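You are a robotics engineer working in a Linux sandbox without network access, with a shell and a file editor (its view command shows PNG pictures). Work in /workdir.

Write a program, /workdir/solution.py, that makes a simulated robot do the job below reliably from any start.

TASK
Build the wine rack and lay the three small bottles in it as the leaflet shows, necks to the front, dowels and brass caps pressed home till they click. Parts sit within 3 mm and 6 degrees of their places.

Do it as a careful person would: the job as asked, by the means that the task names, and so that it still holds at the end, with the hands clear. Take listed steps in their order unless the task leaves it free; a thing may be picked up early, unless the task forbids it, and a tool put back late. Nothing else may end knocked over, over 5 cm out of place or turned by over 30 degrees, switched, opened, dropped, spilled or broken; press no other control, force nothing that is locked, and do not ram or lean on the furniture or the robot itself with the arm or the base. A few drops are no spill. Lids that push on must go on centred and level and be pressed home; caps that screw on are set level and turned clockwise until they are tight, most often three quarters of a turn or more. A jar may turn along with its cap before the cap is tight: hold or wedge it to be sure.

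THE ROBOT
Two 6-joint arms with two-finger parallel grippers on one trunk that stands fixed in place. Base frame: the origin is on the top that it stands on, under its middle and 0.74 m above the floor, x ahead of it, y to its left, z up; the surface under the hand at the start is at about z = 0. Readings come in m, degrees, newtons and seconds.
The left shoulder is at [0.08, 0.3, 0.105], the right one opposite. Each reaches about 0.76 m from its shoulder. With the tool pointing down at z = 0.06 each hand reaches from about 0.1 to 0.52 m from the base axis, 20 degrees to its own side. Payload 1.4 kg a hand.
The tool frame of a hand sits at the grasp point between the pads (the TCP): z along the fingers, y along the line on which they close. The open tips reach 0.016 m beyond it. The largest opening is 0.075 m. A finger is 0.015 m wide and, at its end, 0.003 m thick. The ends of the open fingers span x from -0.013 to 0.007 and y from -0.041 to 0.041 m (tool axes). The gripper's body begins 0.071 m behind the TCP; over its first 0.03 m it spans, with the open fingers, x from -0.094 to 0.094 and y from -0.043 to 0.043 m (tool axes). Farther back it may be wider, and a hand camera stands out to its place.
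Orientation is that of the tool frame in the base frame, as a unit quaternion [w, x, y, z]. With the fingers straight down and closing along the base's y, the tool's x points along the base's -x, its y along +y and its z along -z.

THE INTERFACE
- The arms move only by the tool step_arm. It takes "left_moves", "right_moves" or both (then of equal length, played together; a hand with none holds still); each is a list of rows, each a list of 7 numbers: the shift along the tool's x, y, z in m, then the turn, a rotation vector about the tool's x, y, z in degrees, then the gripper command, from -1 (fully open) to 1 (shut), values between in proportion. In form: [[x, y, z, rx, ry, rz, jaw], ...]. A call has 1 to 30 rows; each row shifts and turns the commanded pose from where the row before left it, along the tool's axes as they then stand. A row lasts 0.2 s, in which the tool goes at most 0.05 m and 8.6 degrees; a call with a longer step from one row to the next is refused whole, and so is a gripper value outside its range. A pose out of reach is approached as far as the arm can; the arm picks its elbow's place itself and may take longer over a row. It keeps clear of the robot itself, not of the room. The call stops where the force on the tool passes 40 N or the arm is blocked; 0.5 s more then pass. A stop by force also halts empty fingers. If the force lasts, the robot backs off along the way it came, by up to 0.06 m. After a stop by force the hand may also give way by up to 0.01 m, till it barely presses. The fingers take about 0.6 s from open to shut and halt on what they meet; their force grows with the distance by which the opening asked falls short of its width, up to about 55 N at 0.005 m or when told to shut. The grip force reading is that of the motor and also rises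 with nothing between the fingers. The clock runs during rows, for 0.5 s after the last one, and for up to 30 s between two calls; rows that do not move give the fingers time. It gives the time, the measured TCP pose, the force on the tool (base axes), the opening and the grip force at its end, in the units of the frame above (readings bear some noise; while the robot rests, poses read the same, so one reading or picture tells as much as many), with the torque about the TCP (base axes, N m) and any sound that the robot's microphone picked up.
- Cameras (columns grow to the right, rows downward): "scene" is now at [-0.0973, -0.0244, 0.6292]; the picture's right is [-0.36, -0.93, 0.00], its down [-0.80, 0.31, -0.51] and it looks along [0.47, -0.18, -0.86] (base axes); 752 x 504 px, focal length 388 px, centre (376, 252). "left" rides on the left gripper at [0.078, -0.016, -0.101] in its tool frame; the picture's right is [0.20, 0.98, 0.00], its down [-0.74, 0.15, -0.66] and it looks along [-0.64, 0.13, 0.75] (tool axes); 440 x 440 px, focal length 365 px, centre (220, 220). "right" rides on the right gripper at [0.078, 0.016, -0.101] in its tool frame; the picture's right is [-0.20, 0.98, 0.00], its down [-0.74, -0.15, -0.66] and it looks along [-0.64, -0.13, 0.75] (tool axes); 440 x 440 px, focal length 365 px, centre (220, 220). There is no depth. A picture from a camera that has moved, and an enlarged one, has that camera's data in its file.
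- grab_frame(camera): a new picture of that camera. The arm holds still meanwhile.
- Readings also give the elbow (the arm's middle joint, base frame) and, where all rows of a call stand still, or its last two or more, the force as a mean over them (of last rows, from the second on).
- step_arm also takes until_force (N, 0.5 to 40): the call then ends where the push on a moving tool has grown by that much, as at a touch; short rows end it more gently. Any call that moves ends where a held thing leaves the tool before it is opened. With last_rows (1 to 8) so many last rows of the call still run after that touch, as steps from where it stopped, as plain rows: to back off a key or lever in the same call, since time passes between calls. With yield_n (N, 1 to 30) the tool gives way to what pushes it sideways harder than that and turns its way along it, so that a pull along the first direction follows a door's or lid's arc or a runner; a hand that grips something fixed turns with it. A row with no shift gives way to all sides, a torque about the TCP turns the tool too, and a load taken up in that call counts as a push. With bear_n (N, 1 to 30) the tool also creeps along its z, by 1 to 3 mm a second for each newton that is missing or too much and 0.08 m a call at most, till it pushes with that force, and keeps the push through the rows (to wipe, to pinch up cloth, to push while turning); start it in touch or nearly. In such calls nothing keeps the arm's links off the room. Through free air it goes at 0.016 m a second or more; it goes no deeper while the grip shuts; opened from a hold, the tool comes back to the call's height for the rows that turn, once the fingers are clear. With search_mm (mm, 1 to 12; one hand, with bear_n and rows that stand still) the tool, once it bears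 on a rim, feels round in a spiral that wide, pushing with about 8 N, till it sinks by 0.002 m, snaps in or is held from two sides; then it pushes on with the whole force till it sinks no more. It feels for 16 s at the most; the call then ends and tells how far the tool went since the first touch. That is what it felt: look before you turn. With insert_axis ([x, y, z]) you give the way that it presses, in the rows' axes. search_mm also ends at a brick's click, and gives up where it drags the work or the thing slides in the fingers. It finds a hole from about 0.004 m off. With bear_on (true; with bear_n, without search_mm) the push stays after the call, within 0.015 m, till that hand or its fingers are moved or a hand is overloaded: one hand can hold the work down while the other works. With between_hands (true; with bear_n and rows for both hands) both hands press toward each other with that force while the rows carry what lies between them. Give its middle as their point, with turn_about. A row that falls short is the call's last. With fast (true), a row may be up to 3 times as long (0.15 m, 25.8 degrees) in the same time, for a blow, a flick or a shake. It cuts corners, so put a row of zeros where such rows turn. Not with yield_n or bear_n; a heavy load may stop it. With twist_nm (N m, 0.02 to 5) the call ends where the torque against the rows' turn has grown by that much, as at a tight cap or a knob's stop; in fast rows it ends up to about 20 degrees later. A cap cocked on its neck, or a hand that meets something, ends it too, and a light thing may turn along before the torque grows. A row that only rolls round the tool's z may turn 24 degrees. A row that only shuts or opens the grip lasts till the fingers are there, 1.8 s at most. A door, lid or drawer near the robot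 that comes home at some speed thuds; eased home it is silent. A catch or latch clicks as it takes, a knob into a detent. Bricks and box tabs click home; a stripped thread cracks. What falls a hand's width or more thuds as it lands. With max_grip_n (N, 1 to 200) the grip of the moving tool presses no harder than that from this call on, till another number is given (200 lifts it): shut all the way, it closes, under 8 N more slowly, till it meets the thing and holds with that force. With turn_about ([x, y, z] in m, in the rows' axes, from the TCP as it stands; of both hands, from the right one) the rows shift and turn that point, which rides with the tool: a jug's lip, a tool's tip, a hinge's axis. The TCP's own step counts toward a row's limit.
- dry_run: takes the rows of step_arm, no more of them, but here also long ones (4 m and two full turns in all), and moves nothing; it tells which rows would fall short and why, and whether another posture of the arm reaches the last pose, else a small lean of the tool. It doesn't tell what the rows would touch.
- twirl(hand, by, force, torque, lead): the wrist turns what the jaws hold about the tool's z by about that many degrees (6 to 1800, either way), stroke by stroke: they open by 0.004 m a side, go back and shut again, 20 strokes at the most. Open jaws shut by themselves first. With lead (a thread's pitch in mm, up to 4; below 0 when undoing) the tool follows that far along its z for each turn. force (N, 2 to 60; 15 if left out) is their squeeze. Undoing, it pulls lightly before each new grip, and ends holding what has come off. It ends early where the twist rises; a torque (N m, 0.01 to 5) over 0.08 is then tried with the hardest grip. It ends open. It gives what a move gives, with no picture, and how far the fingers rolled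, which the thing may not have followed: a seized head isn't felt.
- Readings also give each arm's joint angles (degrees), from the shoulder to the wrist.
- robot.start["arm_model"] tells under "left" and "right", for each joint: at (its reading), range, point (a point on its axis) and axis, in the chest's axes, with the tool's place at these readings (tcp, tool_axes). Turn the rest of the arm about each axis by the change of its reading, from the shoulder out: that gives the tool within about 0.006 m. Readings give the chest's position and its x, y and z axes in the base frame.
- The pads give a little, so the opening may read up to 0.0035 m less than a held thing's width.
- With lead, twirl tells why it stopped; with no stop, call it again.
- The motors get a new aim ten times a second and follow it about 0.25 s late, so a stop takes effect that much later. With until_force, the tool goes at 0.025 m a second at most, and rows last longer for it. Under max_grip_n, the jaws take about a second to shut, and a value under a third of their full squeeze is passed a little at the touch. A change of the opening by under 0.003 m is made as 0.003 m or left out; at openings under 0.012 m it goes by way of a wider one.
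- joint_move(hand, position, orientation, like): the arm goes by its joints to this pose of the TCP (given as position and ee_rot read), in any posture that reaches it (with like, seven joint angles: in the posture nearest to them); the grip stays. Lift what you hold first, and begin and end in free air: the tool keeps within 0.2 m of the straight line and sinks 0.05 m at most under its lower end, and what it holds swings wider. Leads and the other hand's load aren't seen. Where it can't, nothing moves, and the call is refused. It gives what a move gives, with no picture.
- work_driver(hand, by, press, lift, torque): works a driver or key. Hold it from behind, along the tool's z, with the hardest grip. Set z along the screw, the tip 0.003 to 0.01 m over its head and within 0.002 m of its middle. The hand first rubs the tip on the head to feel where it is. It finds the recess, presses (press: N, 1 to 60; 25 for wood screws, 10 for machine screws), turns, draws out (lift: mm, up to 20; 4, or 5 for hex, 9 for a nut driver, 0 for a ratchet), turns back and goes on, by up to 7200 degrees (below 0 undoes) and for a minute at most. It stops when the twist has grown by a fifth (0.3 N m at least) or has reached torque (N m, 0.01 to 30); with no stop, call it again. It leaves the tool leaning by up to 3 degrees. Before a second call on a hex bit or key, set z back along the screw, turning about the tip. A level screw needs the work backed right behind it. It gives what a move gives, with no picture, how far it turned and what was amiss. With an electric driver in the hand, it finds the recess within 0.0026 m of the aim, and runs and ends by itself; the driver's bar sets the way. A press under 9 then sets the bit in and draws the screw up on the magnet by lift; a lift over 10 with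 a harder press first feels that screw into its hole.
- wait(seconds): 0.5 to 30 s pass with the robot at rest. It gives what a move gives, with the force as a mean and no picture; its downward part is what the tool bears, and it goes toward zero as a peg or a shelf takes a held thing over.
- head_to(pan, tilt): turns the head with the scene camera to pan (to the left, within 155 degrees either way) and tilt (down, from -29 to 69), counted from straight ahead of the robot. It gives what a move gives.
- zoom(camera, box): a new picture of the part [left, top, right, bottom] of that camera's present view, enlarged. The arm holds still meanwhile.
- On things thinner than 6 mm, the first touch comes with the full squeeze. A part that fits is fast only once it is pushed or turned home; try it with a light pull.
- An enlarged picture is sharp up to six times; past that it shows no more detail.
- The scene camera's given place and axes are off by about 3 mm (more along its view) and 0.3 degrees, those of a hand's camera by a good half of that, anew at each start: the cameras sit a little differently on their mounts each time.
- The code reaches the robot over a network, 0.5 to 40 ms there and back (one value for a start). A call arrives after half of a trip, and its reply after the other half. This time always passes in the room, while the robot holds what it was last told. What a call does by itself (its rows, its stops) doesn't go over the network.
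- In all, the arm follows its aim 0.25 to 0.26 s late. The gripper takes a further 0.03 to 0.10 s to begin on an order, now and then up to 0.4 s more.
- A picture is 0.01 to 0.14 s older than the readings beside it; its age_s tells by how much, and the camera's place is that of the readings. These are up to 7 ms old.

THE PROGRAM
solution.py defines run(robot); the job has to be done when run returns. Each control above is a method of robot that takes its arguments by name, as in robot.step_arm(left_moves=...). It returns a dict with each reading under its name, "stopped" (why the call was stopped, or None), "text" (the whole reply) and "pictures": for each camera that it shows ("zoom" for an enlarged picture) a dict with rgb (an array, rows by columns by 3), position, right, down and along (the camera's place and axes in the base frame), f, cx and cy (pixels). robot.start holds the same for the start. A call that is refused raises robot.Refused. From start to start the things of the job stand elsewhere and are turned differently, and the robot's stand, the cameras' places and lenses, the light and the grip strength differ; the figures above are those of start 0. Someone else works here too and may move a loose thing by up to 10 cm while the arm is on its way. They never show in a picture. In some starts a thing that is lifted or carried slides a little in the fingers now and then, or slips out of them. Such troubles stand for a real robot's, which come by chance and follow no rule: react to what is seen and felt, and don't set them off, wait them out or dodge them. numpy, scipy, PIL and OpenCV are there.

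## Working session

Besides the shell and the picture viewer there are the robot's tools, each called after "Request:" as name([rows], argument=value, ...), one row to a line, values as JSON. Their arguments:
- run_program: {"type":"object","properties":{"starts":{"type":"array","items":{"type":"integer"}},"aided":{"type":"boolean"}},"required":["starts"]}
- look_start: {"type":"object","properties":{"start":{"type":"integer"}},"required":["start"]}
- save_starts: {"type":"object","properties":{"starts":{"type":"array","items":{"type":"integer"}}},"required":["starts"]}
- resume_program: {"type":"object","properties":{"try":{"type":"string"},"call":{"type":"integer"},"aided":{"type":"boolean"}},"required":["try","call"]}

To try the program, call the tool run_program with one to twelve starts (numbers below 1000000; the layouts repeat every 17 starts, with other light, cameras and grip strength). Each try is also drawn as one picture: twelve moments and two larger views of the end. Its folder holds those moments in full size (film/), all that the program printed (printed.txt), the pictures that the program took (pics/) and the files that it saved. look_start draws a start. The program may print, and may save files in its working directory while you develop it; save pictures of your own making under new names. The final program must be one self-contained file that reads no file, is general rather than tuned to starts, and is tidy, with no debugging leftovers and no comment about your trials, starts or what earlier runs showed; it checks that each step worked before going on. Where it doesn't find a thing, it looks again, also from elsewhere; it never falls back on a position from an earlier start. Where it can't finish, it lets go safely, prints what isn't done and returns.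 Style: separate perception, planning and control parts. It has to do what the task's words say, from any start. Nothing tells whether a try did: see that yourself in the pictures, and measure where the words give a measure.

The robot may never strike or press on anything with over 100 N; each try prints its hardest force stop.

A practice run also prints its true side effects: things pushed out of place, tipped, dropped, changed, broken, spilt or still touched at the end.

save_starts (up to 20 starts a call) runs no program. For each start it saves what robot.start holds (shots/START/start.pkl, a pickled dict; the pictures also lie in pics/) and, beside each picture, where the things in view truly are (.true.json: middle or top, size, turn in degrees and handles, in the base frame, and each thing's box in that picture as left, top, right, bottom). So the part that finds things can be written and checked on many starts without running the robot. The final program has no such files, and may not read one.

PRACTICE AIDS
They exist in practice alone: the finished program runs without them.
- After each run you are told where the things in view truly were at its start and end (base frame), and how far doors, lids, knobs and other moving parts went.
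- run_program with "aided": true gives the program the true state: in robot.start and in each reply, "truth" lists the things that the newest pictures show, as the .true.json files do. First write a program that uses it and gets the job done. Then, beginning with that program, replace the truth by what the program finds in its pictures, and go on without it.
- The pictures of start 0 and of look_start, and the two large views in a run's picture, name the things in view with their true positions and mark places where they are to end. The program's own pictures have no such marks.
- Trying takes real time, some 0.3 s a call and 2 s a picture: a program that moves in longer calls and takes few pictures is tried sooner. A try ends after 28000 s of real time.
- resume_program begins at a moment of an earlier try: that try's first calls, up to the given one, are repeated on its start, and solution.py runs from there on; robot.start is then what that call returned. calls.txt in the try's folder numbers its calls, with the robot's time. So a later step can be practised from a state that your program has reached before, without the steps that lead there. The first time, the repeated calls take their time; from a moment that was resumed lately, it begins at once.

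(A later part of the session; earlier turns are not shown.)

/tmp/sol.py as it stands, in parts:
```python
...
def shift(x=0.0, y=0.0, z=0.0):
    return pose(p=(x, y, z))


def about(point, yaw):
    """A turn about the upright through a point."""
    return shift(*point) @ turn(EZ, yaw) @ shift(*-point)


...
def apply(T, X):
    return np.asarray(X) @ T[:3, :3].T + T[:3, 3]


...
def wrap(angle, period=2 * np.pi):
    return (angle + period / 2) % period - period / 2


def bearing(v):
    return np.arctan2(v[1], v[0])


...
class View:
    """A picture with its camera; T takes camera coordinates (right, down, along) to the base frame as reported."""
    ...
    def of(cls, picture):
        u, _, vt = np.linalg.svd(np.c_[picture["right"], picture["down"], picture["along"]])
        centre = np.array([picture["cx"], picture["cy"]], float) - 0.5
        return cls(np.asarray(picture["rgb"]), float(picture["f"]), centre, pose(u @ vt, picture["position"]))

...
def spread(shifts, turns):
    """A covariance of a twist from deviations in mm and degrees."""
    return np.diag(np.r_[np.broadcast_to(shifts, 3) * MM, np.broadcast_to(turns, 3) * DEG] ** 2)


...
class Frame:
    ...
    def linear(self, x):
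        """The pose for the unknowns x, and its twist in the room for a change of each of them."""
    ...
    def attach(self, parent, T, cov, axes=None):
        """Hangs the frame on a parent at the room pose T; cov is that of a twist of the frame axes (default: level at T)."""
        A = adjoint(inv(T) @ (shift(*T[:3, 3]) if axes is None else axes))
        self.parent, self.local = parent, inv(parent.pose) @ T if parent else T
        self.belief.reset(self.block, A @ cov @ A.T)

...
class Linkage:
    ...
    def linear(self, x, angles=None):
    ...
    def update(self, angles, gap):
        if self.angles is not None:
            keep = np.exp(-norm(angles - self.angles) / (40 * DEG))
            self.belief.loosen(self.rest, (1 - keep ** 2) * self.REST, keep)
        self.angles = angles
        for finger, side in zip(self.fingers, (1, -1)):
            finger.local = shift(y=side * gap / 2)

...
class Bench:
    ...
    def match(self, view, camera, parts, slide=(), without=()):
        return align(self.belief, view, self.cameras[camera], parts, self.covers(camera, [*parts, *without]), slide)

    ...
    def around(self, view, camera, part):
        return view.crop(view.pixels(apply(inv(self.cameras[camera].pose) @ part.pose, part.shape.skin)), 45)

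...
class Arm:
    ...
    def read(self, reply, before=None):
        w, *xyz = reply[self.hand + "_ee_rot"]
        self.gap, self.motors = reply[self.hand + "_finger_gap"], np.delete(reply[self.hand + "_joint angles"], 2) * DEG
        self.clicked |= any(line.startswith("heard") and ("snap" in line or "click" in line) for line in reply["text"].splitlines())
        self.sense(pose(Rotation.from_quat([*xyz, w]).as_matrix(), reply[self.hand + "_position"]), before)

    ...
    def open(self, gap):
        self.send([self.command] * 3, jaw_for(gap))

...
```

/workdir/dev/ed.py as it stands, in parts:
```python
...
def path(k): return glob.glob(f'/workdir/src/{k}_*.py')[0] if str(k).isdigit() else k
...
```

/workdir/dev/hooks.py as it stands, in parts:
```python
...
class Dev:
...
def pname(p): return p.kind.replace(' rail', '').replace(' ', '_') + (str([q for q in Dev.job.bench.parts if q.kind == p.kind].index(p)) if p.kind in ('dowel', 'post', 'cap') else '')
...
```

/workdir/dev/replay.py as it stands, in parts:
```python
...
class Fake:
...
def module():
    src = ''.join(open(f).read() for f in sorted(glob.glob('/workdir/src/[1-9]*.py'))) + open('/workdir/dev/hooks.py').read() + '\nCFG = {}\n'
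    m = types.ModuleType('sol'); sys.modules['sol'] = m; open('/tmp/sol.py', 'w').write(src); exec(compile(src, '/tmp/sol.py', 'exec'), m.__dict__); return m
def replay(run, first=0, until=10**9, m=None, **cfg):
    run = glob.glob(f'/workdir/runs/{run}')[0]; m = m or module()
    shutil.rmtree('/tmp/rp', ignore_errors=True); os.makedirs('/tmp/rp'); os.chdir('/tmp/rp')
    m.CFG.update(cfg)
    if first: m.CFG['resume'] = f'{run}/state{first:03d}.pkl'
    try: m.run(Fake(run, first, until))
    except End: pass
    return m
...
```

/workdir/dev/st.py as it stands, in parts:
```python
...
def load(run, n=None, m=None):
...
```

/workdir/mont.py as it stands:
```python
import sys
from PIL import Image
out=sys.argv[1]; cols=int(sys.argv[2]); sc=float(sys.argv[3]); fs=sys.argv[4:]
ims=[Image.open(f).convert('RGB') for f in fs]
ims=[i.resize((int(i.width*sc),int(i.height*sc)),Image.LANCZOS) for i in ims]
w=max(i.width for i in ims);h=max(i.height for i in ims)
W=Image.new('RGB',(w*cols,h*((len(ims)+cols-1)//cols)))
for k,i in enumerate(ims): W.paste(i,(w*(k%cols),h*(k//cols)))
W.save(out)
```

```bash
cd /workdir/runs/032_start472; python ../../mont.py ../../pics/a.png 2 1.3 v126.jpg v127.jpg v144.jpg v145.jpg; grep -i dowel ../../layouts.txt | head -3; python - <<'E'
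import pickle
s=pickle.load(open('start.pkl','rb'))
import sys
for n,name,kw,r in (lambda f:[x for x in iter(lambda:(lambda: pickle.load(f))() if f.peek(1) else None,None)])(open('log.pkl','rb')):
    if n in (126,127,140,144,145):
        print(n,[ (q['name'],q['centre'],q.get('size')) for q in r.get('truth',[]) if 'dowel' in q['name']])
E
```

```text
   beech dowel [0.212, 0.032, 0.035] -90.0 0 [0.012, 0.012, 0.048] 
   beech dowel [0.212, 0.094, 0.035] -90.0 0 [0.012, 0.012, 0.048] 
   beech dowel [0.212, 0.156, 0.035] -90.0 0 [0.012, 0.012, 0.048] 
126 [('beech dowel', [0.233, 0.233, 0.015], [0.012, 0.012, 0.048]), ('beech dowel', [0.221, -0.064, 0.028], [0.012, 0.012, 0.048])]
127 [('beech dowel', [0.233, 0.233, 0.015], [0.012, 0.012, 0.048]), ('beech dowel', [0.221, -0.064, 0.028], [0.012, 0.012, 0.048])]
140 [('beech dowel', [0.233, 0.233, 0.015], [0.012, 0.012, 0.048]), ('beech dowel', [0.221, -0.064, 0.028], [0.012, 0.012, 0.048])]
144 [('beech dowel', [0.233, 0.233, 0.015], [0.012, 0.012, 0.048]), ('beech dowel', [0.221, -0.064, 0.028], [0.012, 0.012, 0.048])]
145 [('beech dowel', [0.233, 0.233, 0.015], [0.012, 0.012, 0.048]), ('beech dowel', [0.221, -0.064, 0.028], [0.012, 0.012, 0.048])]
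```

View /workdir/pics/a.png

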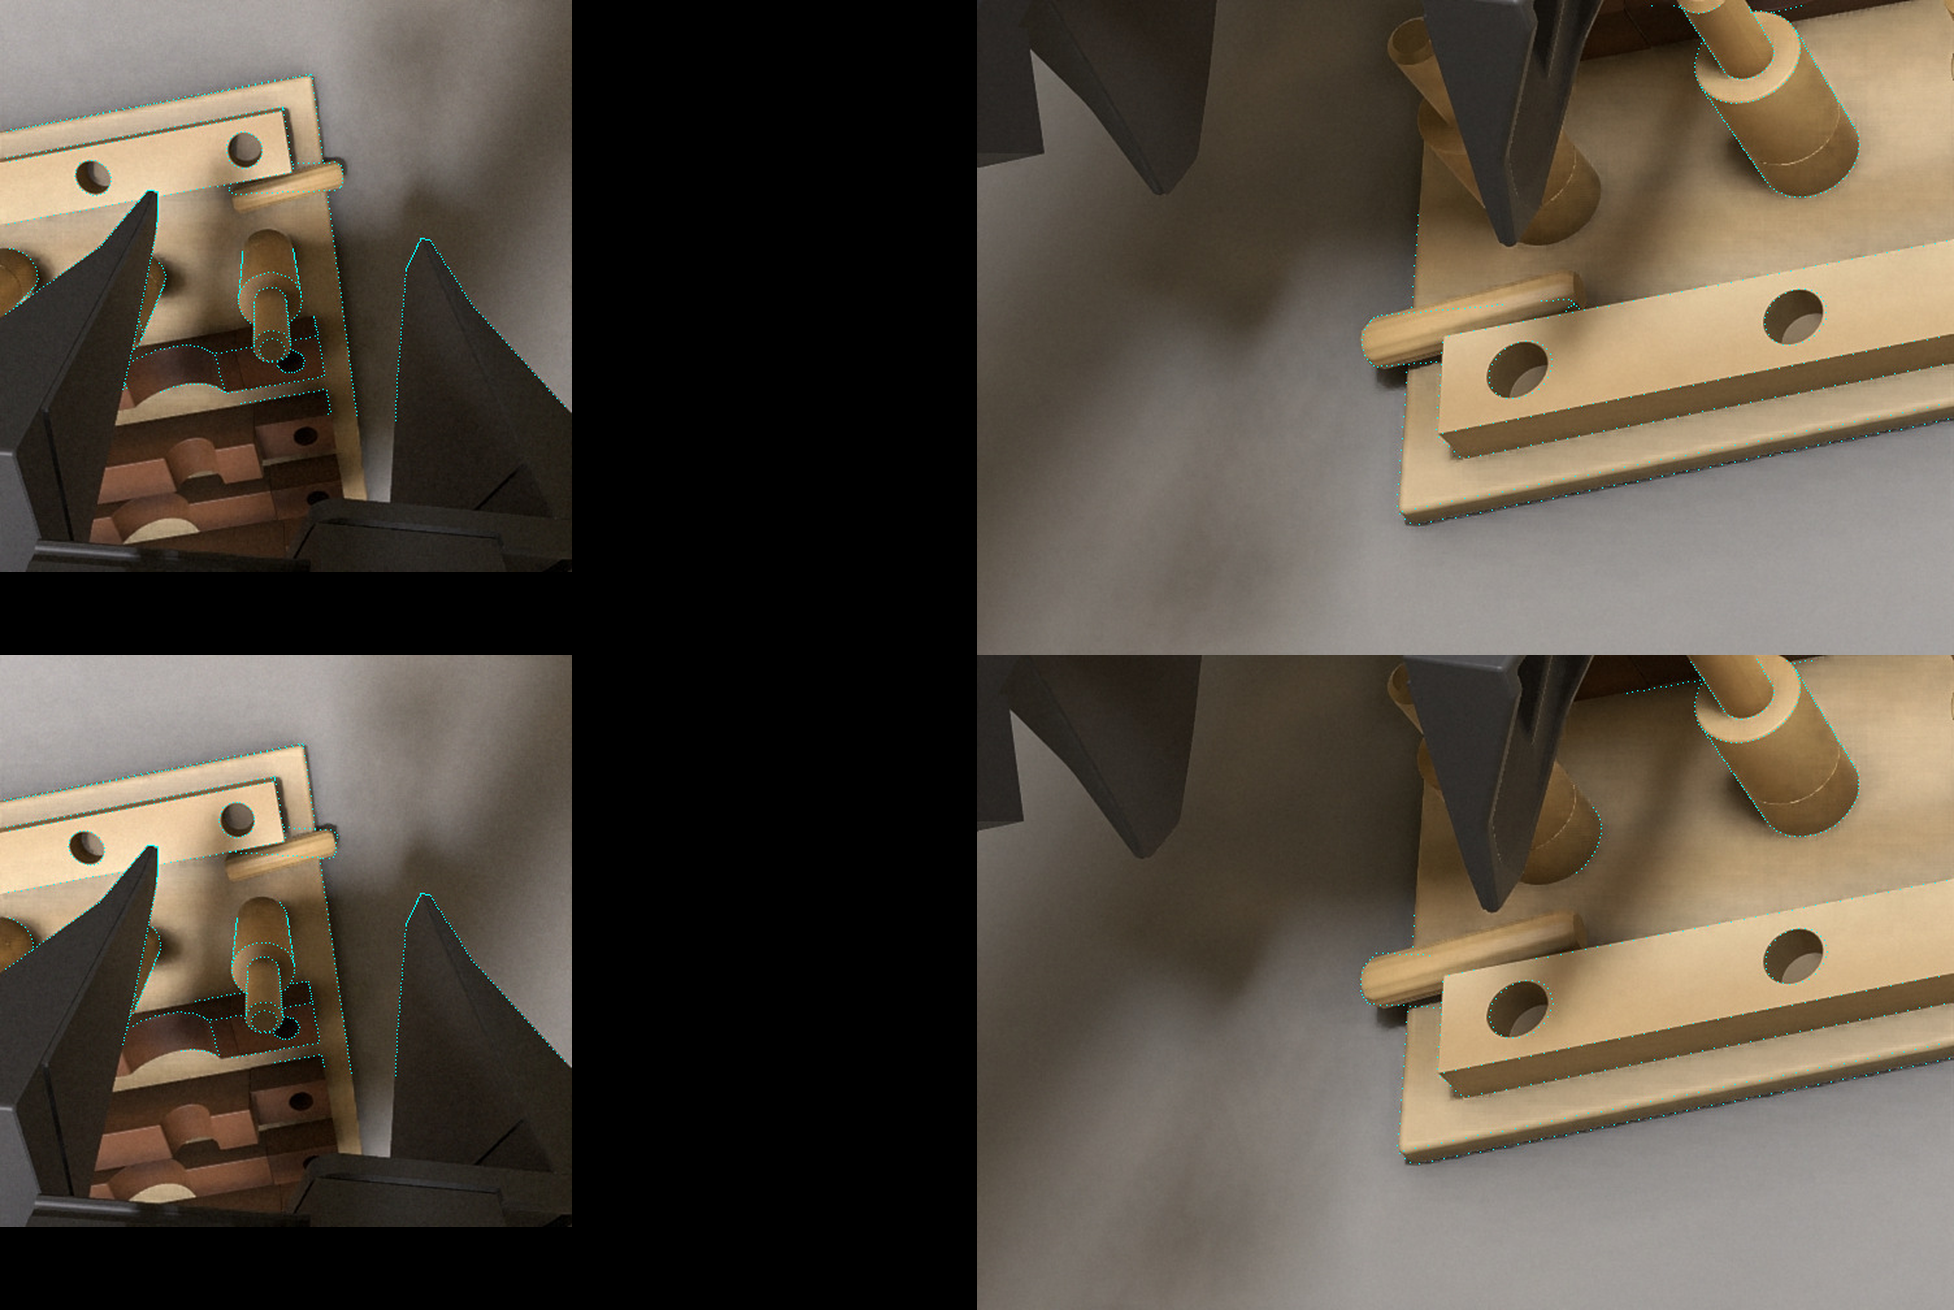

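```bash
cd /workdir; ls runs/032_start472 | head -30 | tr '\n' ' '; ls runs/032_start472 | grep -c look; cat dev/st.py dev/rs.py; cat src/75_eyes.py; cat src/30_pictures.py
```

```text
calls.txt dev.txt film film.png log.pkl pics printed.txt solution.py start.pkl state001.pkl state032.pkl state066.pkl state091.pkl state121.pkl state129.pkl state147.pkl state179.pkl state197.pkl state229.pkl state261.pkl state292.pkl state330.pkl state362.pkl v014.jpg v018.jpg v021.jpg v024.jpg v029.jpg v032.jpg v038.jpg 0
"""st.load('019_start112', 135) -> module, job"""
import glob, numpy as np
from replay import module
def load(run, n=None, m=None):
    m = m or module()
    f = run if run.endswith('.pkl') else f'/workdir/runs/{run}/state{n:03d}.pkl' if n else sorted(glob.glob(f'/workdir/runs/{run}/state*.pkl'))[-1]
    job = m.Unp(open(f, 'rb')).load()['job']; m.Dev.job = job
    job.tried = {p: [] for p in job.bench.parts}
    job.troubles = getattr(job, 'troubles', 0); job.pushed = np.zeros(3); job.misses = m.Counter()
    for p in job.bench.parts: p.shape = m.SHAPES[p.kind]
    for l in job.bench.linkages.values(): l.barred = getattr(l, 'barred', [])
    return m, job
"""rs.py RUN N: redoes the survey that follows state N with the present code; writes pics/rs.png and /tmp/rs.pkl"""
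import sys,pickle,time,numpy as np,cv2
import st,replay
def resurvey(run,n,insist=False):
    m,job=st.load(run,n);b=job.bench;F=replay.Fake(f'/workdir/runs/{run}',n);v=None
    for k,name,kw,r in F.log:
        if name=='grab_frame' and kw['camera']=='scene' and v is None:
            w=m.View.of(dict(r['pictures']['scene'],rgb=cv2.imread(F.files[k])[...,::-1].copy()));v=w.crop(w.pixels(m.apply(m.inv(w.T),list(m.product(*m.WORK_AREA.T,(0,.09))))),4).scaled(1000)
        elif name=='zoom' and v is not None: v.paste(m.View.of(dict(r['pictures']['zoom'],rgb=cv2.imread(F.files[k])[...,::-1].copy())))
        elif v is not None: break
    b.cameras['scene'].local=v.T
    b.linkages['left'].update(m.PARKED['left'],.075);b.linkages['right'].update(m.ASIDE[1],.075)
    m.Dev.keep=0;m.Dev.log=open('/tmp/rs.txt','w');import os;os.chdir('/tmp');m.Dev.n=0
    b.review(v,'scene',insist);b.look(v,'scene');os.chdir('/workdir/dev')
    b.linkages['right'].update(m.PARKED['right'],.075)
    cv2.imwrite('/workdir/pics/rs.png',cv2.imread('/tmp/v000.jpg'))
    return m,job,v
if __name__=='__main__':
    m,job,v=resurvey(sys.argv[1],int(sys.argv[2]));b=job.bench
    print('lost',[p.kind for p in b.lost()]);print(open('/tmp/rs.txt').read()[-600:])
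    for p in b.known(*m.RAILS): print(p.kind,p.state,np.round(p.middle*1e3),'roll %.1f yaw %.1f pitch %.1f'%tuple(np.degrees([m.roll_of(p.pose),m.bearing(p.pose[:,0]),p.pose[2,0]])))
    job.tried={};job.mishaps=None
    for v in job.eyes.lenses.values(): v.cache={};v.__dict__.pop('tone',None)
    pickle.dump({'job':job,'n':0},open('/tmp/rs.pkl','wb'))
# ======================================================================================
# Perception: taking the pictures
# ======================================================================================

class Eyes:
    """Takes pictures with the three cameras and feeds them to the bench."""
    HEAD = {"pan": -12, "tilt": 55}

    def __init__(self, robot, bench, arms):
        self.robot, self.bench, self.arms, self.lenses = robot, bench, arms, {}
        for hand, arm in arms.items():
            view = View.of(robot.start["pictures"][hand])
            bench.cameras[hand].local, self.lenses[hand] = inv(arm.reading) @ view.T, view
            bench.accept(bench.match(view, hand, arm.linkage.fingers, arm.linkage.fingers))
        robot.head_to(**self.HEAD)

    def picture(self, camera, box=None):
        if box is None:
            view = self.lenses[camera] = View.of(self.robot.grab_frame(camera=camera)["pictures"][camera])
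        else:
            view = View.of(self.robot.zoom(camera=camera, box=[int(edge) for edge in box])["pictures"]["zoom"])
        if camera in self.arms:
            self.arms[camera].sense(view.T @ inv(self.bench.cameras[camera].local))
        else:
            self.bench.cameras[camera].local = view.T
        return view

    def box(self, camera, points, margin):
        """The part of a camera's view that takes in these points with a margin round them, or None for all of it."""
        lens, P = self.lenses[camera], apply(inv(self.bench.cameras[camera].pose), points)
        uv = lens.pixels(P)
        share = max(((np.ptp(uv, axis=0) + 2 * margin * lens.f / P[:, 2].mean()) / lens.size).max(), 1 / 6)
        size = np.round(lens.size * share)
        low = np.clip(np.round((uv.min(0) + uv.max(0) - size) / 2), 0, lens.size - size)
        return (*low, *(low + size)) if share < 0.8 else None

    def shot(self, camera, points=None):
        """A picture, a close one if points are given."""
        return self.picture(camera, None if points is None else self.box(camera, np.reshape(points, (-1, 3)), 25 * MM))

    def mosaic(self):
        """One sharp picture of the whole work area from the scene camera."""
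        view = self.picture("scene")
        uv = view.pixels(apply(inv(view.T), list(product(*WORK_AREA.T, (0, 0.09)))))
        whole, size = view.crop(uv, 4).scaled(1000), np.array([94, 63]) * min(round(view.f / 131), 8)
        low, high = np.clip([uv.min(0) + 8, uv.max(0) - 8], 0, view.size).astype(int)
        starts = [np.linspace(a, max(b - step, a), -((a - b) // step)).astype(int) for a, b, step in zip(low, high, size)]
        for corner in product(*starts):
            whole.paste(self.picture("scene", (*corner, *(corner + size))))
        return whole


# ======================================================================================
# Perception: edges in pictures
# ======================================================================================

class View:
    """A picture with its camera; T takes camera coordinates (right, down, along) to the base frame as reported."""

    def __init__(self, rgb, f, c, T):
        self.rgb, self.f, self.c, self.T = rgb, f, c, T
        self.size, self.cache = np.array(rgb.shape[1::-1]), {}

    @classmethod
    def of(cls, picture):
        u, _, vt = np.linalg.svd(np.c_[picture["right"], picture["down"], picture["along"]])
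        centre = np.array([picture["cx"], picture["cy"]], float) - 0.5
        return cls(np.asarray(picture["rgb"]), float(picture["f"]), centre, pose(u @ vt, picture["position"]))

    @cached_property
    def tone(self):
        return np.log(self.rgb.astype(np.float32) + 14)

    def crop(self, uv, margin):
        """The part of the picture round these pixels."""
        low = np.clip(uv.min(0) - margin, 0, self.size - 16).astype(int)
        high = np.clip(uv.max(0) + margin, low + 16, self.size).astype(int)
        return View(self.rgb[low[1]:high[1], low[0]:high[0]], self.f, self.c - low, self.T)

    def scaled(self, f):
        k = f / self.f
        rgb = cv2.resize(self.rgb, None, fx=k, fy=k, interpolation=cv2.INTER_AREA if k < 1 else cv2.INTER_CUBIC)
        return View(rgb, f, (self.c + 0.5) * k - 0.5, self.T)

    def paste(self, tile):
        """Lays in a sharper picture of a part, evened out to this one's exposure."""
        k = self.f / tile.f
        warp, size = np.c_[k * np.eye(2), self.c - k * tile.c], tuple(self.size)
        under = cv2.warpAffine(self.rgb, warp, tuple(tile.size), flags=cv2.WARP_INVERSE_MAP, borderMode=cv2.BORDER_REPLICATE)
        under, over = (cv2.blur(rgb.astype(np.float32) + 14, (121, 121)) for rgb in (under, tile.rgb))
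        even = np.clip((tile.rgb + np.float32(14)) * under / over - 14, 0, 255).astype(np.uint8)
        cv2.warpAffine(even, warp, size, self.rgb, cv2.INTER_LINEAR, cv2.BORDER_TRANSPARENT)

    def pixels(self, P):
        """Pixels of points given in camera coordinates."""
        return self.c + self.f * P[..., :2] / np.maximum(P[..., 2:], 1e-3)

    def inside(self, uv):
        return ((uv >= 3) & (uv <= self.size - 4)).all(-1)

    def slopes(self, blur):
        """The colour gradients, scaled so that a step of height 1 gives 1."""
        if blur not in self.cache:
            smooth = cv2.GaussianBlur(self.tone, (0, 0), blur)
            gain = np.sqrt(2 * np.pi * (blur ** 2 + 0.6)) / 8
            self.cache[blur] = [cv2.Sobel(smooth, cv2.CV_32F, a, 1 - a, scale=gain) for a in (1, 0)]
        return self.cache[blur]

    def edge_maps(self, blur):
        """How clearly an edge passes each pixel, for eight directions of its normal."""
        gx, gy = self.slopes(blur)
        mx, my = gx.mean(-1), gy.mean(-1)
        cx, cy = gx - mx[..., None], gy - my[..., None]
        xx, xy, yy = mx * mx + 3 * (cx * cx).sum(-1), mx * my + 3 * (cx * cy).sum(-1), my * my + 3 * (cy * cy).sum(-1)
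        maps = []
        for a in np.arange(8) * np.pi / 8:
            c, s = float(np.cos(a)), float(np.sin(a))
            across = np.maximum(xx * c * c + 2 * xy * c * s + yy * s * s, 0)
            step = np.maximum(np.sqrt(across) - np.sqrt(np.maximum(xx + yy - across, 0)), 0) ** 2
            maps.append(step / (step + 0.1 ** 2))
        return np.array(maps, np.float32)


def direction_bins(normal):
    return np.round(np.arctan2(normal[..., 1], normal[..., 0]) * 8 / np.pi).astype(int) % 8


def sample(image, uv):
    flat = np.ascontiguousarray(uv, np.float32).reshape(-1, 2)
    count = len(flat)
    flat = np.vstack([flat, np.zeros((1024 - count % 1024, 2), np.float32)]).reshape(-1, 1024, 2)
    out = cv2.remap(image, flat, None, cv2.INTER_LINEAR, borderMode=cv2.BORDER_REPLICATE)
    return out.reshape(-1, *image.shape[2:])[:count].reshape(*np.shape(uv)[:-1], *image.shape[2:])


def contrast(view, uv, normal, blur):
    """The height of the colour step across edges with these normals, less what runs the other way."""
    gx, gy = (sample(g, uv) for g in view.slopes(blur))
    nx, ny = normal[..., :1], normal[..., 1:]

    def size(g):
        mean = g.mean(-1)
        return np.sqrt(mean ** 2 + 3 * ((g - mean[..., None]) ** 2).sum(-1))
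    return np.maximum(size(gx * nx + gy * ny) - size(gy * nx - gx * ny), 0)


def uncovered(P, covers):
    """Which points (camera frame) none of the covers (shape, pose in the camera frame, margin) hides."""
    free = np.ones(len(P), bool)
    sight = unit(P)
    for shape, M, grow in covers:
        middle = apply(M, shape.middle)
        near = free & (middle @ middle - np.maximum(sight @ middle, 0) ** 2 < (shape.reach + 2 * abs(grow)) ** 2)
        if near.any():
            back = inv(M)
            free[near] = ~shape.hides(back[:3, 3], apply(back, P[near]), grow)
    return free


def visible_edges(view, shape, M, covers=(), spacing=5.0):
    """Edge points and tangents (own frame) of a shape at M (camera frame) that the picture shows, with weights."""
    eye = inv(M)[:3, 3]
    reach = norm(eye - np.clip(eye, shape.low, shape.high))
    X, D, W = shape.outline(eye, max(spacing * reach / view.f, shape.reach / 75))
    P = apply(M, X)
    keep = view.inside(view.pixels(P)) & (P[:, 2] > 0.02)
    keep[keep] = uncovered(P[keep], covers)
    X, D = X[keep], D[keep]
    return X, D, W[keep] * np.clip(1.5 * norm(np.cross(D, unit(X - eye))), 0.1, 1)


def project_edges(view, M, X, D):
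    """Pixels and picture normals of edge points."""
    P = apply(M, X)
    uv = view.pixels(P)
    along = unit(view.pixels(P + 1e-4 * D @ M[:3, :3].T) - uv)
    return uv, np.c_[-along[:, 1], along[:, 0]]


def edge_gradients(view, P, normal):
    """How far edge points (camera frame) move along their normals for each part of a twist of that frame."""
    g = np.c_[normal, -(normal * P[:, :2]).sum(1) / P[:, 2]] * (view.f / P[:, 2:])
    return np.c_[g, np.cross(P, g)]


def match_edges(view, uv, normal, span):
    """For each edge point, the offset along its normal to the likeliest edge within span pixels, and its clearness."""
    blur = 1.0 if span < 7 else 1.6 if span < 16 else 3.0
    offsets = np.linspace(-span, span, 2 * int(min(span * 1.5, 18)) + 1)
    along = np.c_[normal[:, 1], -normal[:, 0]]
    spots = uv[:, None] + offsets[None, :, None] * normal[:, None]
    c = sum(contrast(view, spots + k * blur * along[:, None], normal[:, None], blur) for k in (-1, 1)) / 2
    peak = (c[:, 1:-1] >= c[:, :-2]) & (c[:, 1:-1] > c[:, 2:])
    merit = peak * c[:, 1:-1] / (c[:, 1:-1] + 0.2) * np.exp(-0.8 * (offsets[1:-1] / span) ** 2)
    rows, best = np.arange(len(uv)), merit.argmax(1) + 1
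    a, b, d = c[rows, best - 1], c[rows, best], c[rows, best + 1]
    fine = np.clip(0.5 * (a - d) / np.minimum(a - 2 * b + d, -1e-9), -0.5, 0.5)
    return offsets[best] + fine * (offsets[1] - offsets[0]), peak[rows, best - 1] * b ** 2 / (b ** 2 + 0.08 ** 2)


def best_slide(view, uv, normal, weight, span):
    """The shift and roll of all edge points, within span pixels, that lays them best on edges; gives their new pixels."""
    cell = max(1, int(span / 24))
    pad = int(span / cell) + 1
    maps = np.array([cv2.resize(m, None, fx=1 / cell, fy=1 / cell, interpolation=cv2.INTER_AREA)
                     for m in view.edge_maps(1.6 if cell == 1 else 3.0)])
    maps = np.pad(maps - maps.mean(), ((0, 0), (2 * pad, 2 * pad), (2 * pad, 2 * pad)))
    offsets = np.arange(-pad, pad + 1) * cell
    prior = np.exp(-0.4 * (offsets[:, None] ** 2 + offsets ** 2) / span ** 2)
    best, centre = (-np.inf, uv), uv.mean(0)
    for roll in np.array([0, -2, 2, -4, 4][:1 + 2 * min(int(span / 20), 2)]) * DEG:
        turned = centre + (uv - centre) @ rot(EZ, roll)[:2, :2].T
        spots = np.clip(np.round((turned + 0.5) / cell - 0.5).astype(int) + pad, 0, np.array(maps.shape[:0:-1]) - 2 * pad - 1)
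        score = prior * sum(w * maps[k, v:v + 2 * pad + 1, u:u + 2 * pad + 1]
                            for (u, v), k, w in zip(spots, direction_bins(normal), weight))
        if score.max() > best[0]:
            best = score.max(), turned + offsets[np.array(np.unravel_index(score.argmax(), score.shape))[::-1]]
    return best[1]
```

```bash
cd /workdir; cat dev/replay.py; cat src/70_arm.py; grep -n "^def about" -A4 src/10_geometry.py
```

```text
"""replay.py RUN [STATE_N] [UNTIL_N]: runs the present dev build on a try's logged replies (in /tmp/rp)."""
import sys, os, glob, pickle, json, types, shutil
import numpy as np, cv2
class End(BaseException): pass
def load_log(run):
    f = open(run + '/log.pkl', 'rb'); out = []
    while True:
        try: out.append(pickle.load(f))
        except Exception: return out
class Fake:
    class Refused(Exception): pass
    def __init__(self, run, first=0, until=10**9):
        self.run, self.log, self.until = run, load_log(run), until
        files = sorted(f for f in glob.glob(run + '/pics/*.png') if not os.path.basename(f).startswith('000'))
        files.sort(key=lambda f: int(os.path.basename(f).split('_')[0]))
        shots = [e[0] for e in self.log if e[3].get('pictures')]
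        self.files = dict(zip(shots, files))
        self.log = [e for e in self.log if e[0] > first]
        self.start = pickle.load(open(run + '/start.pkl', 'rb')) if os.path.exists(run + '/start.pkl') else {'t': 0}
        if first: self.start = dict(self.start, t=1)
    def __getattr__(self, name):
        if name.startswith('__'): raise AttributeError(name)
        def call(**kw):
            if not self.log or self.log[0][0] > self.until: raise End()
            n, was, okw, r = self.log.pop(0)
            if was != name: print('call', n, 'was', was, 'now', name); raise End()
            for p in r['pictures'].values(): p['rgb'] = cv2.imread(self.files[n])[..., ::-1].copy()
            return r
        return call
def module():
    src = ''.join(open(f).read() for f in sorted(glob.glob('/workdir/src/[1-9]*.py'))) + open('/workdir/dev/hooks.py').read() + '\nCFG = {}\n'
    m = types.ModuleType('sol'); sys.modules['sol'] = m; open('/tmp/sol.py', 'w').write(src); exec(compile(src, '/tmp/sol.py', 'exec'), m.__dict__); return m
def replay(run, first=0, until=10**9, m=None, **cfg):
    run = glob.glob(f'/workdir/runs/{run}')[0]; m = m or module()
    shutil.rmtree('/tmp/rp', ignore_errors=True); os.makedirs('/tmp/rp'); os.chdir('/tmp/rp')
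    m.CFG.update(cfg)
    if first: m.CFG['resume'] = f'{run}/state{first:03d}.pkl'
    try: m.run(Fake(run, first, until))
    except End: pass
    return m
if __name__ == '__main__':
    replay(sys.argv[1], *map(int, sys.argv[2:])); print(open('/tmp/rp/dev.txt').read())
# ======================================================================================
# Control: one arm, with its joints' friction and play made up for
# ======================================================================================

class Missed(Exception):
    """A step did not go as it should have."""


def eased(count):
    """Shares of a way for count rows, gentle at both ends."""
    speed = np.minimum(np.minimum(np.arange(count) + 0.6, np.arange(count)[::-1] + 0.4), 2.6)
    return np.cumsum(speed) / speed.sum()


def jaw_for(gap):
    return float(np.clip(1 - 2 * gap / FULL_GAP, -1, 1))


class Arm:
    """Moves one arm through link angles; the command leads each joint by what its friction and play take."""
    STIFFNESS = np.array([80, 80, 80, 10, 10, 10])
    PLAY = np.array([0.2, 0.04, 0.04, 0.06, 0.1, 0.1]) * DEG
    STRAIN = np.array([1, 1, 1, 1.5, 1.5, 1.5]) * DEG
    SLACK = np.array([0.08, 0.08, 0.08, 0.12, 0.12, 0.15]) * DEG

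    def __init__(self, robot, hand, linkage):
        self.robot, self.hand, self.linkage = robot, hand, linkage
        self.jaw, self.squeeze, self.clicked = -1.0, 200, False
        self.load, self.width, self.weight = None, 0.0, 0.0
        self.bias, self.way, self.stiction = np.zeros(6), np.zeros(6), np.array([0.47, 0.55, 0.55, 0.5, 0.62, 0.7]) * DEG
        self.read(robot.start)
        self.command, self.anchored = self.motors.copy(), False

    @property
    def angles(self):
        return self.linkage.angles

    @property
    def tool(self):
        return self.linkage.pose

    @property
    def parked(self):
        return np.abs(self.angles - PARKED[self.hand]).max() < 5 * DEG

    def read(self, reply, before=None):
        w, *xyz = reply[self.hand + "_ee_rot"]
        self.gap, self.motors = reply[self.hand + "_finger_gap"], np.delete(reply[self.hand + "_joint angles"], 2) * DEG
        self.clicked |= any(line.startswith("heard") and ("snap" in line or "click" in line) for line in reply["text"].splitlines())
        self.sense(pose(Rotation.from_quat([*xyz, w]).as_matrix(), reply[self.hand + "_position"]), before)

    def sense(self, reading, before=None):
        """Takes the joints from a reading of the tool's pose; within their play the links stay where they were before."""
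        angles = inverse(self.hand, reading)
        self.reading, self.motors = reading, self.motors if angles is None else angles
        before = next(a for a in (before, self.angles, self.motors) if a is not None)
        self.linkage.update(np.clip(before, self.motors - self.PLAY, self.motors + self.PLAY), self.gap)

    def effects(self, points, angles):
        """How points that ride with the tool (three rows each) and then its turn follow the joints."""
        T, joints, axes = forward(self.hand, angles)
        return np.concatenate([np.cross(axes, p - joints).T for p in apply(T, points)] + [axes.T])

    def give(self, point, wrench, angles):
        """By how much the commands must lead the joints for a force through a point of the tool and a torque (room axes)."""
        return self.effects([point], angles).T @ wrench / self.STIFFNESS

    def lags(self, angles):
        """How far the commands lead the motors to carry the load, and how much farther to move them."""
        droop = self.give(np.zeros(3), self.weight * np.eye(6)[2], angles)
        return self.bias + droop, self.stiction + 0.12 * np.abs(weight_torques(self.hand, angles) / self.STIFFNESS - droop)

    def anchor(self):
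        """Sets the robot's own commanded pose, which the rows build on, to the one kept here."""
        T = forward(self.hand, self.command)[0]
        *xyz, w = Rotation.from_matrix(T[:3, :3]).as_quat()
        try:
            self.read(self.robot.joint_move(hand=self.hand, position=T[:3, 3].tolist(), orientation=[w, *xyz],
                                            like=np.insert(self.command / DEG, 2, 0).tolist()))
            self.anchored = True
        except self.robot.Refused:
            self.anchored = False

    def send(self, commands, jaws=None, before=None):
        """Plays joint commands as rows."""
        if not self.anchored:
            self.anchor()
        rows, last = [], self.command
        for command, jaw in zip(commands, np.broadcast_to(self.jaw if jaws is None else jaws, len(commands))):
            command = np.clip(command, JOINT_LOW - DEG, JOINT_HIGH + DEG)
            for count in range(1, 200):
                poses = [forward(self.hand, last + (command - last) * k / count)[0] for k in range(count + 1)]
                steps = np.array([untwist(inv(A) @ B) for A, B in zip(poses, poses[1:])])
                if norm(steps[:, :3]).max() < 0.049 and norm(steps[:, 3:]).max() < 8.5 * DEG:
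                    break
            rows += [([*step[:3], *step[3:] / DEG, float(jaw)], last + (command - last) * (k + 1) / count)
                     for k, step in enumerate(steps)]
            last = command
        for first in range(0, len(rows), 30):
            batch = rows[first:first + 30]
            reply = self.robot.step_arm(**{self.hand + "_moves": [row for row, _ in batch]}, max_grip_n=self.squeeze)
            self.command, self.jaw = batch[-1][1], batch[-1][0][6]
            self.read(reply, before)
            if reply["stopped"] or "out of reach" in reply["text"]:
                self.command, self.anchored = self.motors + self.lags(self.angles)[0], False
                self.way = np.zeros(6)
                self.linkage.barred += [self.reading] * ("would meet" in reply["text"])
                raise Missed(reply["stopped"] or "the arm fell short")

    def lead(self, path):
        """The commands that take the links along a path of angles; a joint that goes a little farther keeps its lead."""
        commands, command, links = [], self.command.copy(), self.angles.copy()
        span, (droop, friction) = np.abs(np.array(path) - links).max(0), self.lags(links)
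        taut = (span < 4 * DEG) & (self.way * (command - self.motors - droop) > friction - 0.5 * DEG)
        for target in path:
            error, (droop, friction) = target - links, self.lags(target)
            onward = error * self.way > 0
            moving = (np.abs(error) > self.SLACK) | onward
            self.way = np.where(moving, np.sign(error), self.way)
            fresh = target + droop + self.way * (friction + self.PLAY - 0.08 * DEG * (span < 0.8 * DEG))
            command = np.where(onward & taut, command + error, np.where(moving, fresh, command))
            links = np.where(moving, target, links)
            commands.append(command)
        return commands

    def follow(self, path, free=True):
        """Follows a path of link angles; in free air the joints that moved show their lag."""
        start, motors, commands = self.angles, self.motors, self.lead(path)
        self.send(commands + commands[-1:], before=path[-5] if len(path) > 5 else start)
        if free:
            droop, friction = self.lags(self.angles)
            if np.abs(self.command - self.motors - droop - self.way * friction).max() > 1.2 * DEG:
                self.send(commands[-1:], before=self.angles)
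            surplus = self.command - self.motors - droop - self.way * friction
            moved = (np.abs(self.motors - motors) > 0.5 * DEG) & (np.abs(path[-1] - path[len(path) // 2 - 1]) > 0.3 * DEG)
            self.bias += 0.2 * moved * np.clip(surplus, -0.6 * DEG, 0.6 * DEG)
            self.stiction += 0.08 * moved * self.way * np.clip(surplus, -0.4 * DEG, 0.4 * DEG)

    def sweep(self, legs):
        """Goes along legs, each a list of link angles, straight in the joints and slowing between the legs."""
        path = [self.angles]
        for leg in filter(None, legs):
            corners = np.array([path[-1], *leg])
            fine = np.concatenate([np.linspace(a, b, 4, endpoint=False) for a, b in zip(corners, corners[1:])] + [corners[-1:]])
            way = [forward(self.hand, angles)[0] for angles in fine]
            steps = np.array([untwist(inv(A) @ B) for A, B in zip(way, way[1:])])
            rows = np.r_[0, np.cumsum(np.maximum(norm(steps[:, :3]) / 0.04, norm(steps[:, 3:]) / (7 * DEG)) + 1e-6)]
            shares = eased(int(rows[-1] + min(rows[-1] + 1, 3)))
            path += list(np.transpose([np.interp(shares * rows[-1], rows, joint) for joint in fine.T]))
        if path[1:]:
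            self.follow(path[1:])

    def reach(self, T):
        angles = self.linkage.solve(T)
        if joint_room(angles) < -1.5 * DEG:
            raise Missed("a pose is out of reach")
        return angles

    def straight(self, T, speed):
        """The link angles, row by row, of a straight way to the tool pose T."""
        start = self.tool
        step = untwist(inv(start) @ T)
        rows = max(norm(step[:3]), 0.15 * norm(step[3:]), 0.35 * np.abs(self.reach(T) - self.angles)[:3].max()) / (0.2 * speed)
        return [self.reach(blend(start, T, k)) for k in eased(int(rows + min(rows + 1, 2)))]

    def glide(self, T, speed=0.06, free=True):
        self.follow(self.straight(T, speed), free)

    def arrive(self, T, within, free=True):
        """Glides to T, and makes up for what is then missing, with less and less claim, unless something holds it back."""
        for attempt in range(6):
            error = untwist(inv(self.tool) @ T)
            if max(norm(error[:3]), 0.05 * norm(error[3:])) < within + 0.3 * MM * attempt:
                break
            droop, friction = self.lags(self.angles)
            if attempt and (np.abs(self.command - self.motors - droop) > friction + self.STRAIN).any():
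                break
            self.glide(T, free=free and not attempt)

    def aim(self, T, points, within, landing=True, tries=5):
        """Trims the joints, the wrist's above all, till the points are right above their places at T.

        For a landing they are to be where the shoulder alone would lower them to these; gives its turn for that.
        """
        for attempt in range(tries + 1):
            error, G = self.reach(T) - self.angles, self.effects(points, self.angles)
            heights = np.zeros(len(G), bool)
            heights[2:-3:3] = True
            down = G[:, 1] / G[heights, 1].mean() if landing else heights
            across = G - np.outer(down, G[heights].mean(0))
            across *= np.r_[np.tile([1, 1, 0.5], len(points)), [0.02] * 3][:, None]
            left = (across @ error).reshape(-1, 3)
            off = norm(left[:-1]).max()
            if off < within and norm(left[-1]) < 0.02 * 2 * DEG or attempt == tries:
                return (G[heights] @ error).mean() / G[heights, 1].mean(), off
            effort = np.array([0.2, 10, 0.35, 0.02, 0.02, 0.005]) * np.where(error * self.way < 0, 1.5, 1)
            change = np.linalg.lstsq(np.r_[across, np.diag(effort)], np.r_[left.ravel(), np.zeros(6)], rcond=None)[0]
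            change[np.abs(change) < self.SLACK] = 0
            if change.any():
                self.follow([self.angles + change])

    def land(self, drop, depth):
        """Lowers the tool by this turn of the shoulder, then goes straight on by that depth."""
        touch = self.angles + drop * np.eye(6)[1]
        deep = self.reach(shift(z=-depth) @ self.linkage.at(touch))
        extra = np.eye(6)[1] * 0.3 * DEG
        self.follow([*np.linspace(self.angles, touch + extra, 4)[1:], *np.linspace(touch + extra, deep + extra, 4)], free=False)

    def push(self, T, point, force, rows=4):
        """Heads for T and presses down through a point of the tool, as the joints' springs need it."""
        give, (droop, friction) = self.give(point, -force * np.eye(6)[2], self.angles), self.lags(self.angles)
        goal = self.reach(T) + droop + give + friction * np.eye(6)[1]
        self.way = np.zeros(6)
        self.send([*np.linspace(self.command, goal, rows + 1)[1:], goal])

    def haul(self, T, point, wrench, speed):
        """Goes straight to T against a drag that takes this force through a point of the tool and this torque."""
        path = self.straight(T, speed)
        commands = [command + self.give(point, wrench, angles) for command, angles in zip(self.lead(path), path)]
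        self.way = np.zeros(6)
        self.send([*np.linspace(self.command, commands[0], 4)[1:], *commands[1:], commands[-1]])

    def relax(self):
        """Stops pushing on anything."""
        still, self.way = self.motors + self.lags(self.angles)[0], np.zeros(6)
        self.send([(self.command + still) / 2, still])

    def open(self, gap):
        self.send([self.command] * 3, jaw_for(gap))

    def close(self, force):
        self.squeeze = force
        self.send([self.command] * 3, 1.0)


33:def about(point, yaw):
34-    """A turn about the upright through a point."""
35-    return shift(*point) @ turn(EZ, yaw) @ shift(*-point)
36-
37-
```

```bash
cd /workdir; cp -r src src_bak11; grep -l inspect runs/03*/dev.txt runs/02[5-9]*/dev.txt | wc -l; cat > dev/i1.py <<'E'
"""i1.py GLOB: multi-start fit of toppled parts on the scene zoom of each inspect"""
import sys,glob,re,os,numpy as np,cv2,st,replay
m=replay.module();m.Dev.log=open('/tmp/i1.txt','w');m.Dev.keep=0
for d in sorted(sum((glob.glob('/workdir/runs/'+g) for g in sys.argv[1:]),[])):
    if not os.path.exists(d+'/dev.txt'): continue
    L=open(d+'/dev.txt').read().splitlines();F=None
    for i,l in enumerate(L):
        g=re.match(r'(\d+) \S+\s+inspect (\w+?)(\d?)\[',l)
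        if not g: continue
        n=int(g[1])
        if not os.path.exists(f'{d}/state{n:03d}.pkl'): continue
        try: _,job=st.load(os.path.basename(d),n,m)
        except Exception as e: print(d,e);continue
        b=job.bench;p=[q for q in b.parts if m.pname(q)==g[2]+g[3]][0]
        if not isinstance(p.shape,m.Turned): continue
        F=F or replay.Fake(d)
        e=next((e for e in F.log if e[0]>n and e[1]=='zoom' and e[2]['camera']=='scene'),None)
        if e is None or e[0]>n+16: continue
        last=[x for x in F.log if x[0]<e[0] and 'left_ee_rot' in x[3]][-1][3]
        for h in m.SIDE: b.linkages[h].update(np.delete(last[h+'_joint angles'],2)*m.DEG,.075)
        v=m.View.of(dict(e[3]['pictures']['zoom'],rgb=cv2.imread(F.files[e[0]])[...,::-1].copy()));b.cameras['scene'].local=v.T
        start=p.pose;out=[]
        for T in [start]+[m.about(end,y*m.DEG)@start for end in m.apply(start,[(0,0,0),(0,0,p.shape.length)]) for y in (-10,10)]:
            p.attach(None,T,m.spread(3,4),m.shift(*m.apply(T,p.shape.middle)))
            r=b.match(b.around(v,'scene',p),'scene',[p]);R=p.linear(r.mean)[0]
            out.append('%.2f/%+.0f'%(r.support[p],np.degrees(m.wrap(m.bearing(R[:,2])-m.bearing(start[:,2])))))
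        print(os.path.basename(d),n,g[2],' '.join(out),'|',next((x for x in L[i:i+14] if 'inspect:' in x or '**' in x),'')[-60:])
E
cd dev; python i1.py '029*' '03*' '028*' '027*'
```

```text
51
027_start260 142 dowel 0.97/-0 0.97/-1 0.96/+1 0.97/-1 0.97/+1 | 43 213s    inspect: dowel3[133 236   6] err [ 3.   2.3 -0.3]
027_start267 118 dowel 0.74/-1 0.20/-10 0.64/+1 0.90/-2 0.59/+3 | 24 189s    inspect: dowel2[ 93 148   4] err [ 3.1  0.2 -1.6]
027_start277 114 dowel 0.96/+0 0.94/-1 0.96/+1 0.92/-1 0.95/+1 | 15 174s    inspect: dowel3[129 236   6] err [-1.   1.6 -0.3]
027_start284 115 dowel 0.91/-0 0.11/-11 0.15/+9 0.88/-2 0.87/+3 | 121 190s    inspect: dowel2[ 94 149   6] err [3.6 1.2 0.4]
027_start294 119 dowel 0.96/-0 0.95/-1 0.97/+1 0.96/-1 0.95/+1 | 20 177s    inspect: dowel1[130 230   6] err [-0.1 -4.1 -0.4]
027_start311 123 dowel 0.96/+0 0.95/-1 0.96/+1 0.95/-1 0.95/+1 | 24 180s    inspect: dowel3[137 236   6] err [ 6.7  2.1 -0.1]
028_start328 138 dowel 0.96/+0 0.97/-1 0.97/+1 0.97/-1 0.96/+1 | 39 203s    inspect: dowel3[129 240   6] err [-1.5  5.8 -0.4]
028_start345 141 dowel 0.93/+0 0.92/-1 0.93/+1 0.93/-1 0.92/+1 | 42 206s    inspect: dowel3[130 236   6] err [-0.   2.4 -0.1]
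028_start362 134 dowel 0.95/+0 0.25/-19 0.96/+1 0.95/-1 0.94/+1 | 35 187s    inspect: dowel3[131 231   6] err [ 0.7 -3.4 -0.4]
028_start379 124 dowel 0.97/+0 0.27/-21 0.96/+1 0.97/-1 0.96/+1 | 25 180s    inspect: dowel3[128 235   6] err [-1.6  0.9 -0.4]
029_start396 136 dowel 0.96/-0 0.25/-17 0.95/+1 0.97/-1 0.96/+1 | 37 192s    inspect: dowel1[132 234   6] err [ 1.8 -0.4 -0.2]
029_start413 126 dowel 0.97/-0 0.97/-1 0.97/+1 0.97/-1 0.62/+9 | 27 185s    inspect: dowel2[128 236   6] err [-1.8  1.7  0.1]
029_start430 114 dowel 0.90/+0 0.45/-7 0.94/+1 0.94/-1 0.89/+1 | 15 178s    inspect: dowel2[134 228   6] err [ 3.8 -5.9 -0.2]
029_start447 123 dowel 0.91/+0 0.22/-21 0.91/+1 0.93/-1 0.89/+1 | 24 190s    inspect: dowel2[131 238   6] err [ 0.7  3.5 -0.4]
030_start255 466 post 0.89/-0 0.37/-8 0.20/+10 0.87/-0 0.23/+10 | 477 660s    inspect: post0[253  50  26] err [0.7 1.9 0.4]
030_start256 217 dowel 0.97/-0 0.00/-10 0.97/+10 0.95/-7 0.00/+10 | 226 308s    inspect: dowel3[194  10  15] 
030_start257 32 post 0.83/-1 0.19/-12 0.31/+13 0.81/-1 0.81/-0 | 42 86s     inspect: post3[263 -44  25] err [-1.9  3.4 -0.1]
030_start257 268 dowel 0.89/-0 0.87/-0 0.89/-0 0.88/-0 0.89/-0 | 279 438s    inspect: dowel0[395 -30   6] 
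030_start259 35 post 0.87/+0 0.21/-12 0.28/+11 0.88/-0 0.82/+1 | 44 86s     inspect: post3[243 -86  26] err [ 1.9  4.2 -0.1]
030_start259 422 post 0.87/+0 0.24/-13 0.19/+13 0.88/-0 0.76/+3 | 433 587s    inspect: post3[300 -83  27] err [1.2 4.9 0.3]
030_start261 196 dowel 0.89/+0 0.88/-0 0.89/+0 0.88/-0 0.89/+0 | 209 294s    inspect: dowel0[ 388 -174   22] 
030_start262 36 post 0.85/-0 0.17/-14 0.33/+6 0.83/-1 0.82/+0 | 46 86s     inspect: post3[261 -44  27] err [ 4.4 -3.5 -0.2]
030_start262 195 dowel 0.79/-0 0.79/-2 0.87/+3 0.84/-2 0.76/+3 | 207 299s    inspect: dowel1[244 -12  12] 
030_start263 158 dowel 0.56/-1 0.73/-3 0.68/+4 0.90/-3 0.63/+9 | 169 244s    inspect: dowel3[234  38  15] 
030_start263 584 post 0.83/+0 0.31/-9 0.32/+8 0.34/-6 0.72/-2 | 595 835s    inspect: post2[305  36  21] err [ 1.9 -2.5  0.1]
031_start460 129 dowel 0.94/-0 0.93/-10 0.79/+10 0.92/-7 0.00/+10 | 138 215s    inspect: dowel3[196  12  15] 
031_start461 32 post 0.85/-0 0.17/-13 0.29/+17 0.84/-1 0.83/-0 | 42 87s     inspect: post3[268 -46  25] err [3.2 1.  0.1]
031_start461 142 dowel 0.92/-0 0.92/-0 0.92/+0 0.92/-0 0.92/+0 | 151 235s    inspect: dowel1[196 -35   6] 
031_start463 38 post 0.83/+0 0.26/-9 0.28/+12 0.82/-0 0.71/+2 | 49 90s     inspect: post3[242 -87  26] err [0.5 3.2 0. ]
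031_start464 111 dowel 0.96/-0 0.45/-5 0.96/+1 0.96/-1 0.55/+10 | 12 174s    inspect: dowel2[132 237   6] err [ 2.1  3.4 -0.3]
031_start466 39 post 0.84/+0 0.24/-14 0.28/+11 0.85/-1 0.70/+3 | 49 87s     inspect: post3[258 -41  27] err [ 1.1 -0.9 -0. ]
031_start466 152 dowel 0.90/+0 0.88/-1 0.94/+2 0.89/-1 0.93/+2 | 162 236s    inspect: dowel0[160  98   6] 
031_start467 161 dowel 0.00/+0 0.00/-10 0.00/+10 0.00/-10 0.00/+10 | 169 253s     **  the dowel is not where it was
031_start469 138 dowel 0.79/+7 0.61/-3 0.20/+10 0.23/-9 0.82/+9 | 149 230s    inspect: dowel3[191  22  15] 
031_start470 39 post 0.88/+1 0.19/-10 0.45/+2 0.87/+0 0.89/+2 | 48 88s     inspect: post0[248 -57  17] err [ 6.9  0.  -0.1]
032_start471 119 dowel 0.95/-0 0.22/-11 0.20/+12 0.94/-2 0.93/+2 | 25 186s    inspect: dowel3[ 92 147   6] err [ 2.5 -0.7  0. ]
032_start472 121 dowel 0.63/-3 0.42/-6 0.55/+11 0.41/-11 0.82/+13 | 127 202s    **  the dowel is not where it was
032_start473 33 post 0.90/+0 0.18/-9 0.20/+9 0.88/-3 0.73/+7 | 43 88s     inspect: post2[194 -49  19] err [1.3 2.4 0. ]
032_start473 219 dowel 0.67/-0 0.66/-2 0.68/+1 0.69/-2 0.29/+18 | 30 325s    inspect: dowel2[181 142   6] err [ 0.6  1.7 -0.2]
032_start474 127 dowel 0.90/+0 0.89/-1 0.89/+1 0.23/-6 0.89/+1 | 137 213s    inspect: dowel2[235 -25   6] 
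032_start474 653 post 0.83/-0 0.83/-0 0.83/+0 0.27/-20 0.07/+20 | 663 911s    inspect: post3[245 -11  13] err [-3.   1.7 -0.7]
032_start475 165 dowel 0.59/-0 0.60/-1 0.57/+1 0.34/-12 0.58/+0 | 174 244s    inspect: dowel3[224  12  16] 
032_start478 39 post 0.87/-0 0.17/-14 0.24/+14 0.85/-1 0.83/+0 | 49 87s     inspect: post3[262 -42  25] err [-2.6  4.8 -0.1]
032_start478 148 dowel 0.92/+0 0.79/-11 0.83/+2 0.87/-2 0.81/+2 | 158 233s    inspect: dowel2[190 -31   6] 
032_start480 32 post 0.82/+1 0.16/-8 0.41/+4 0.85/+0 0.70/+3 | 42 87s     inspect: post3[240 -87  26] err [-1.1  2.9 -0.1]
```

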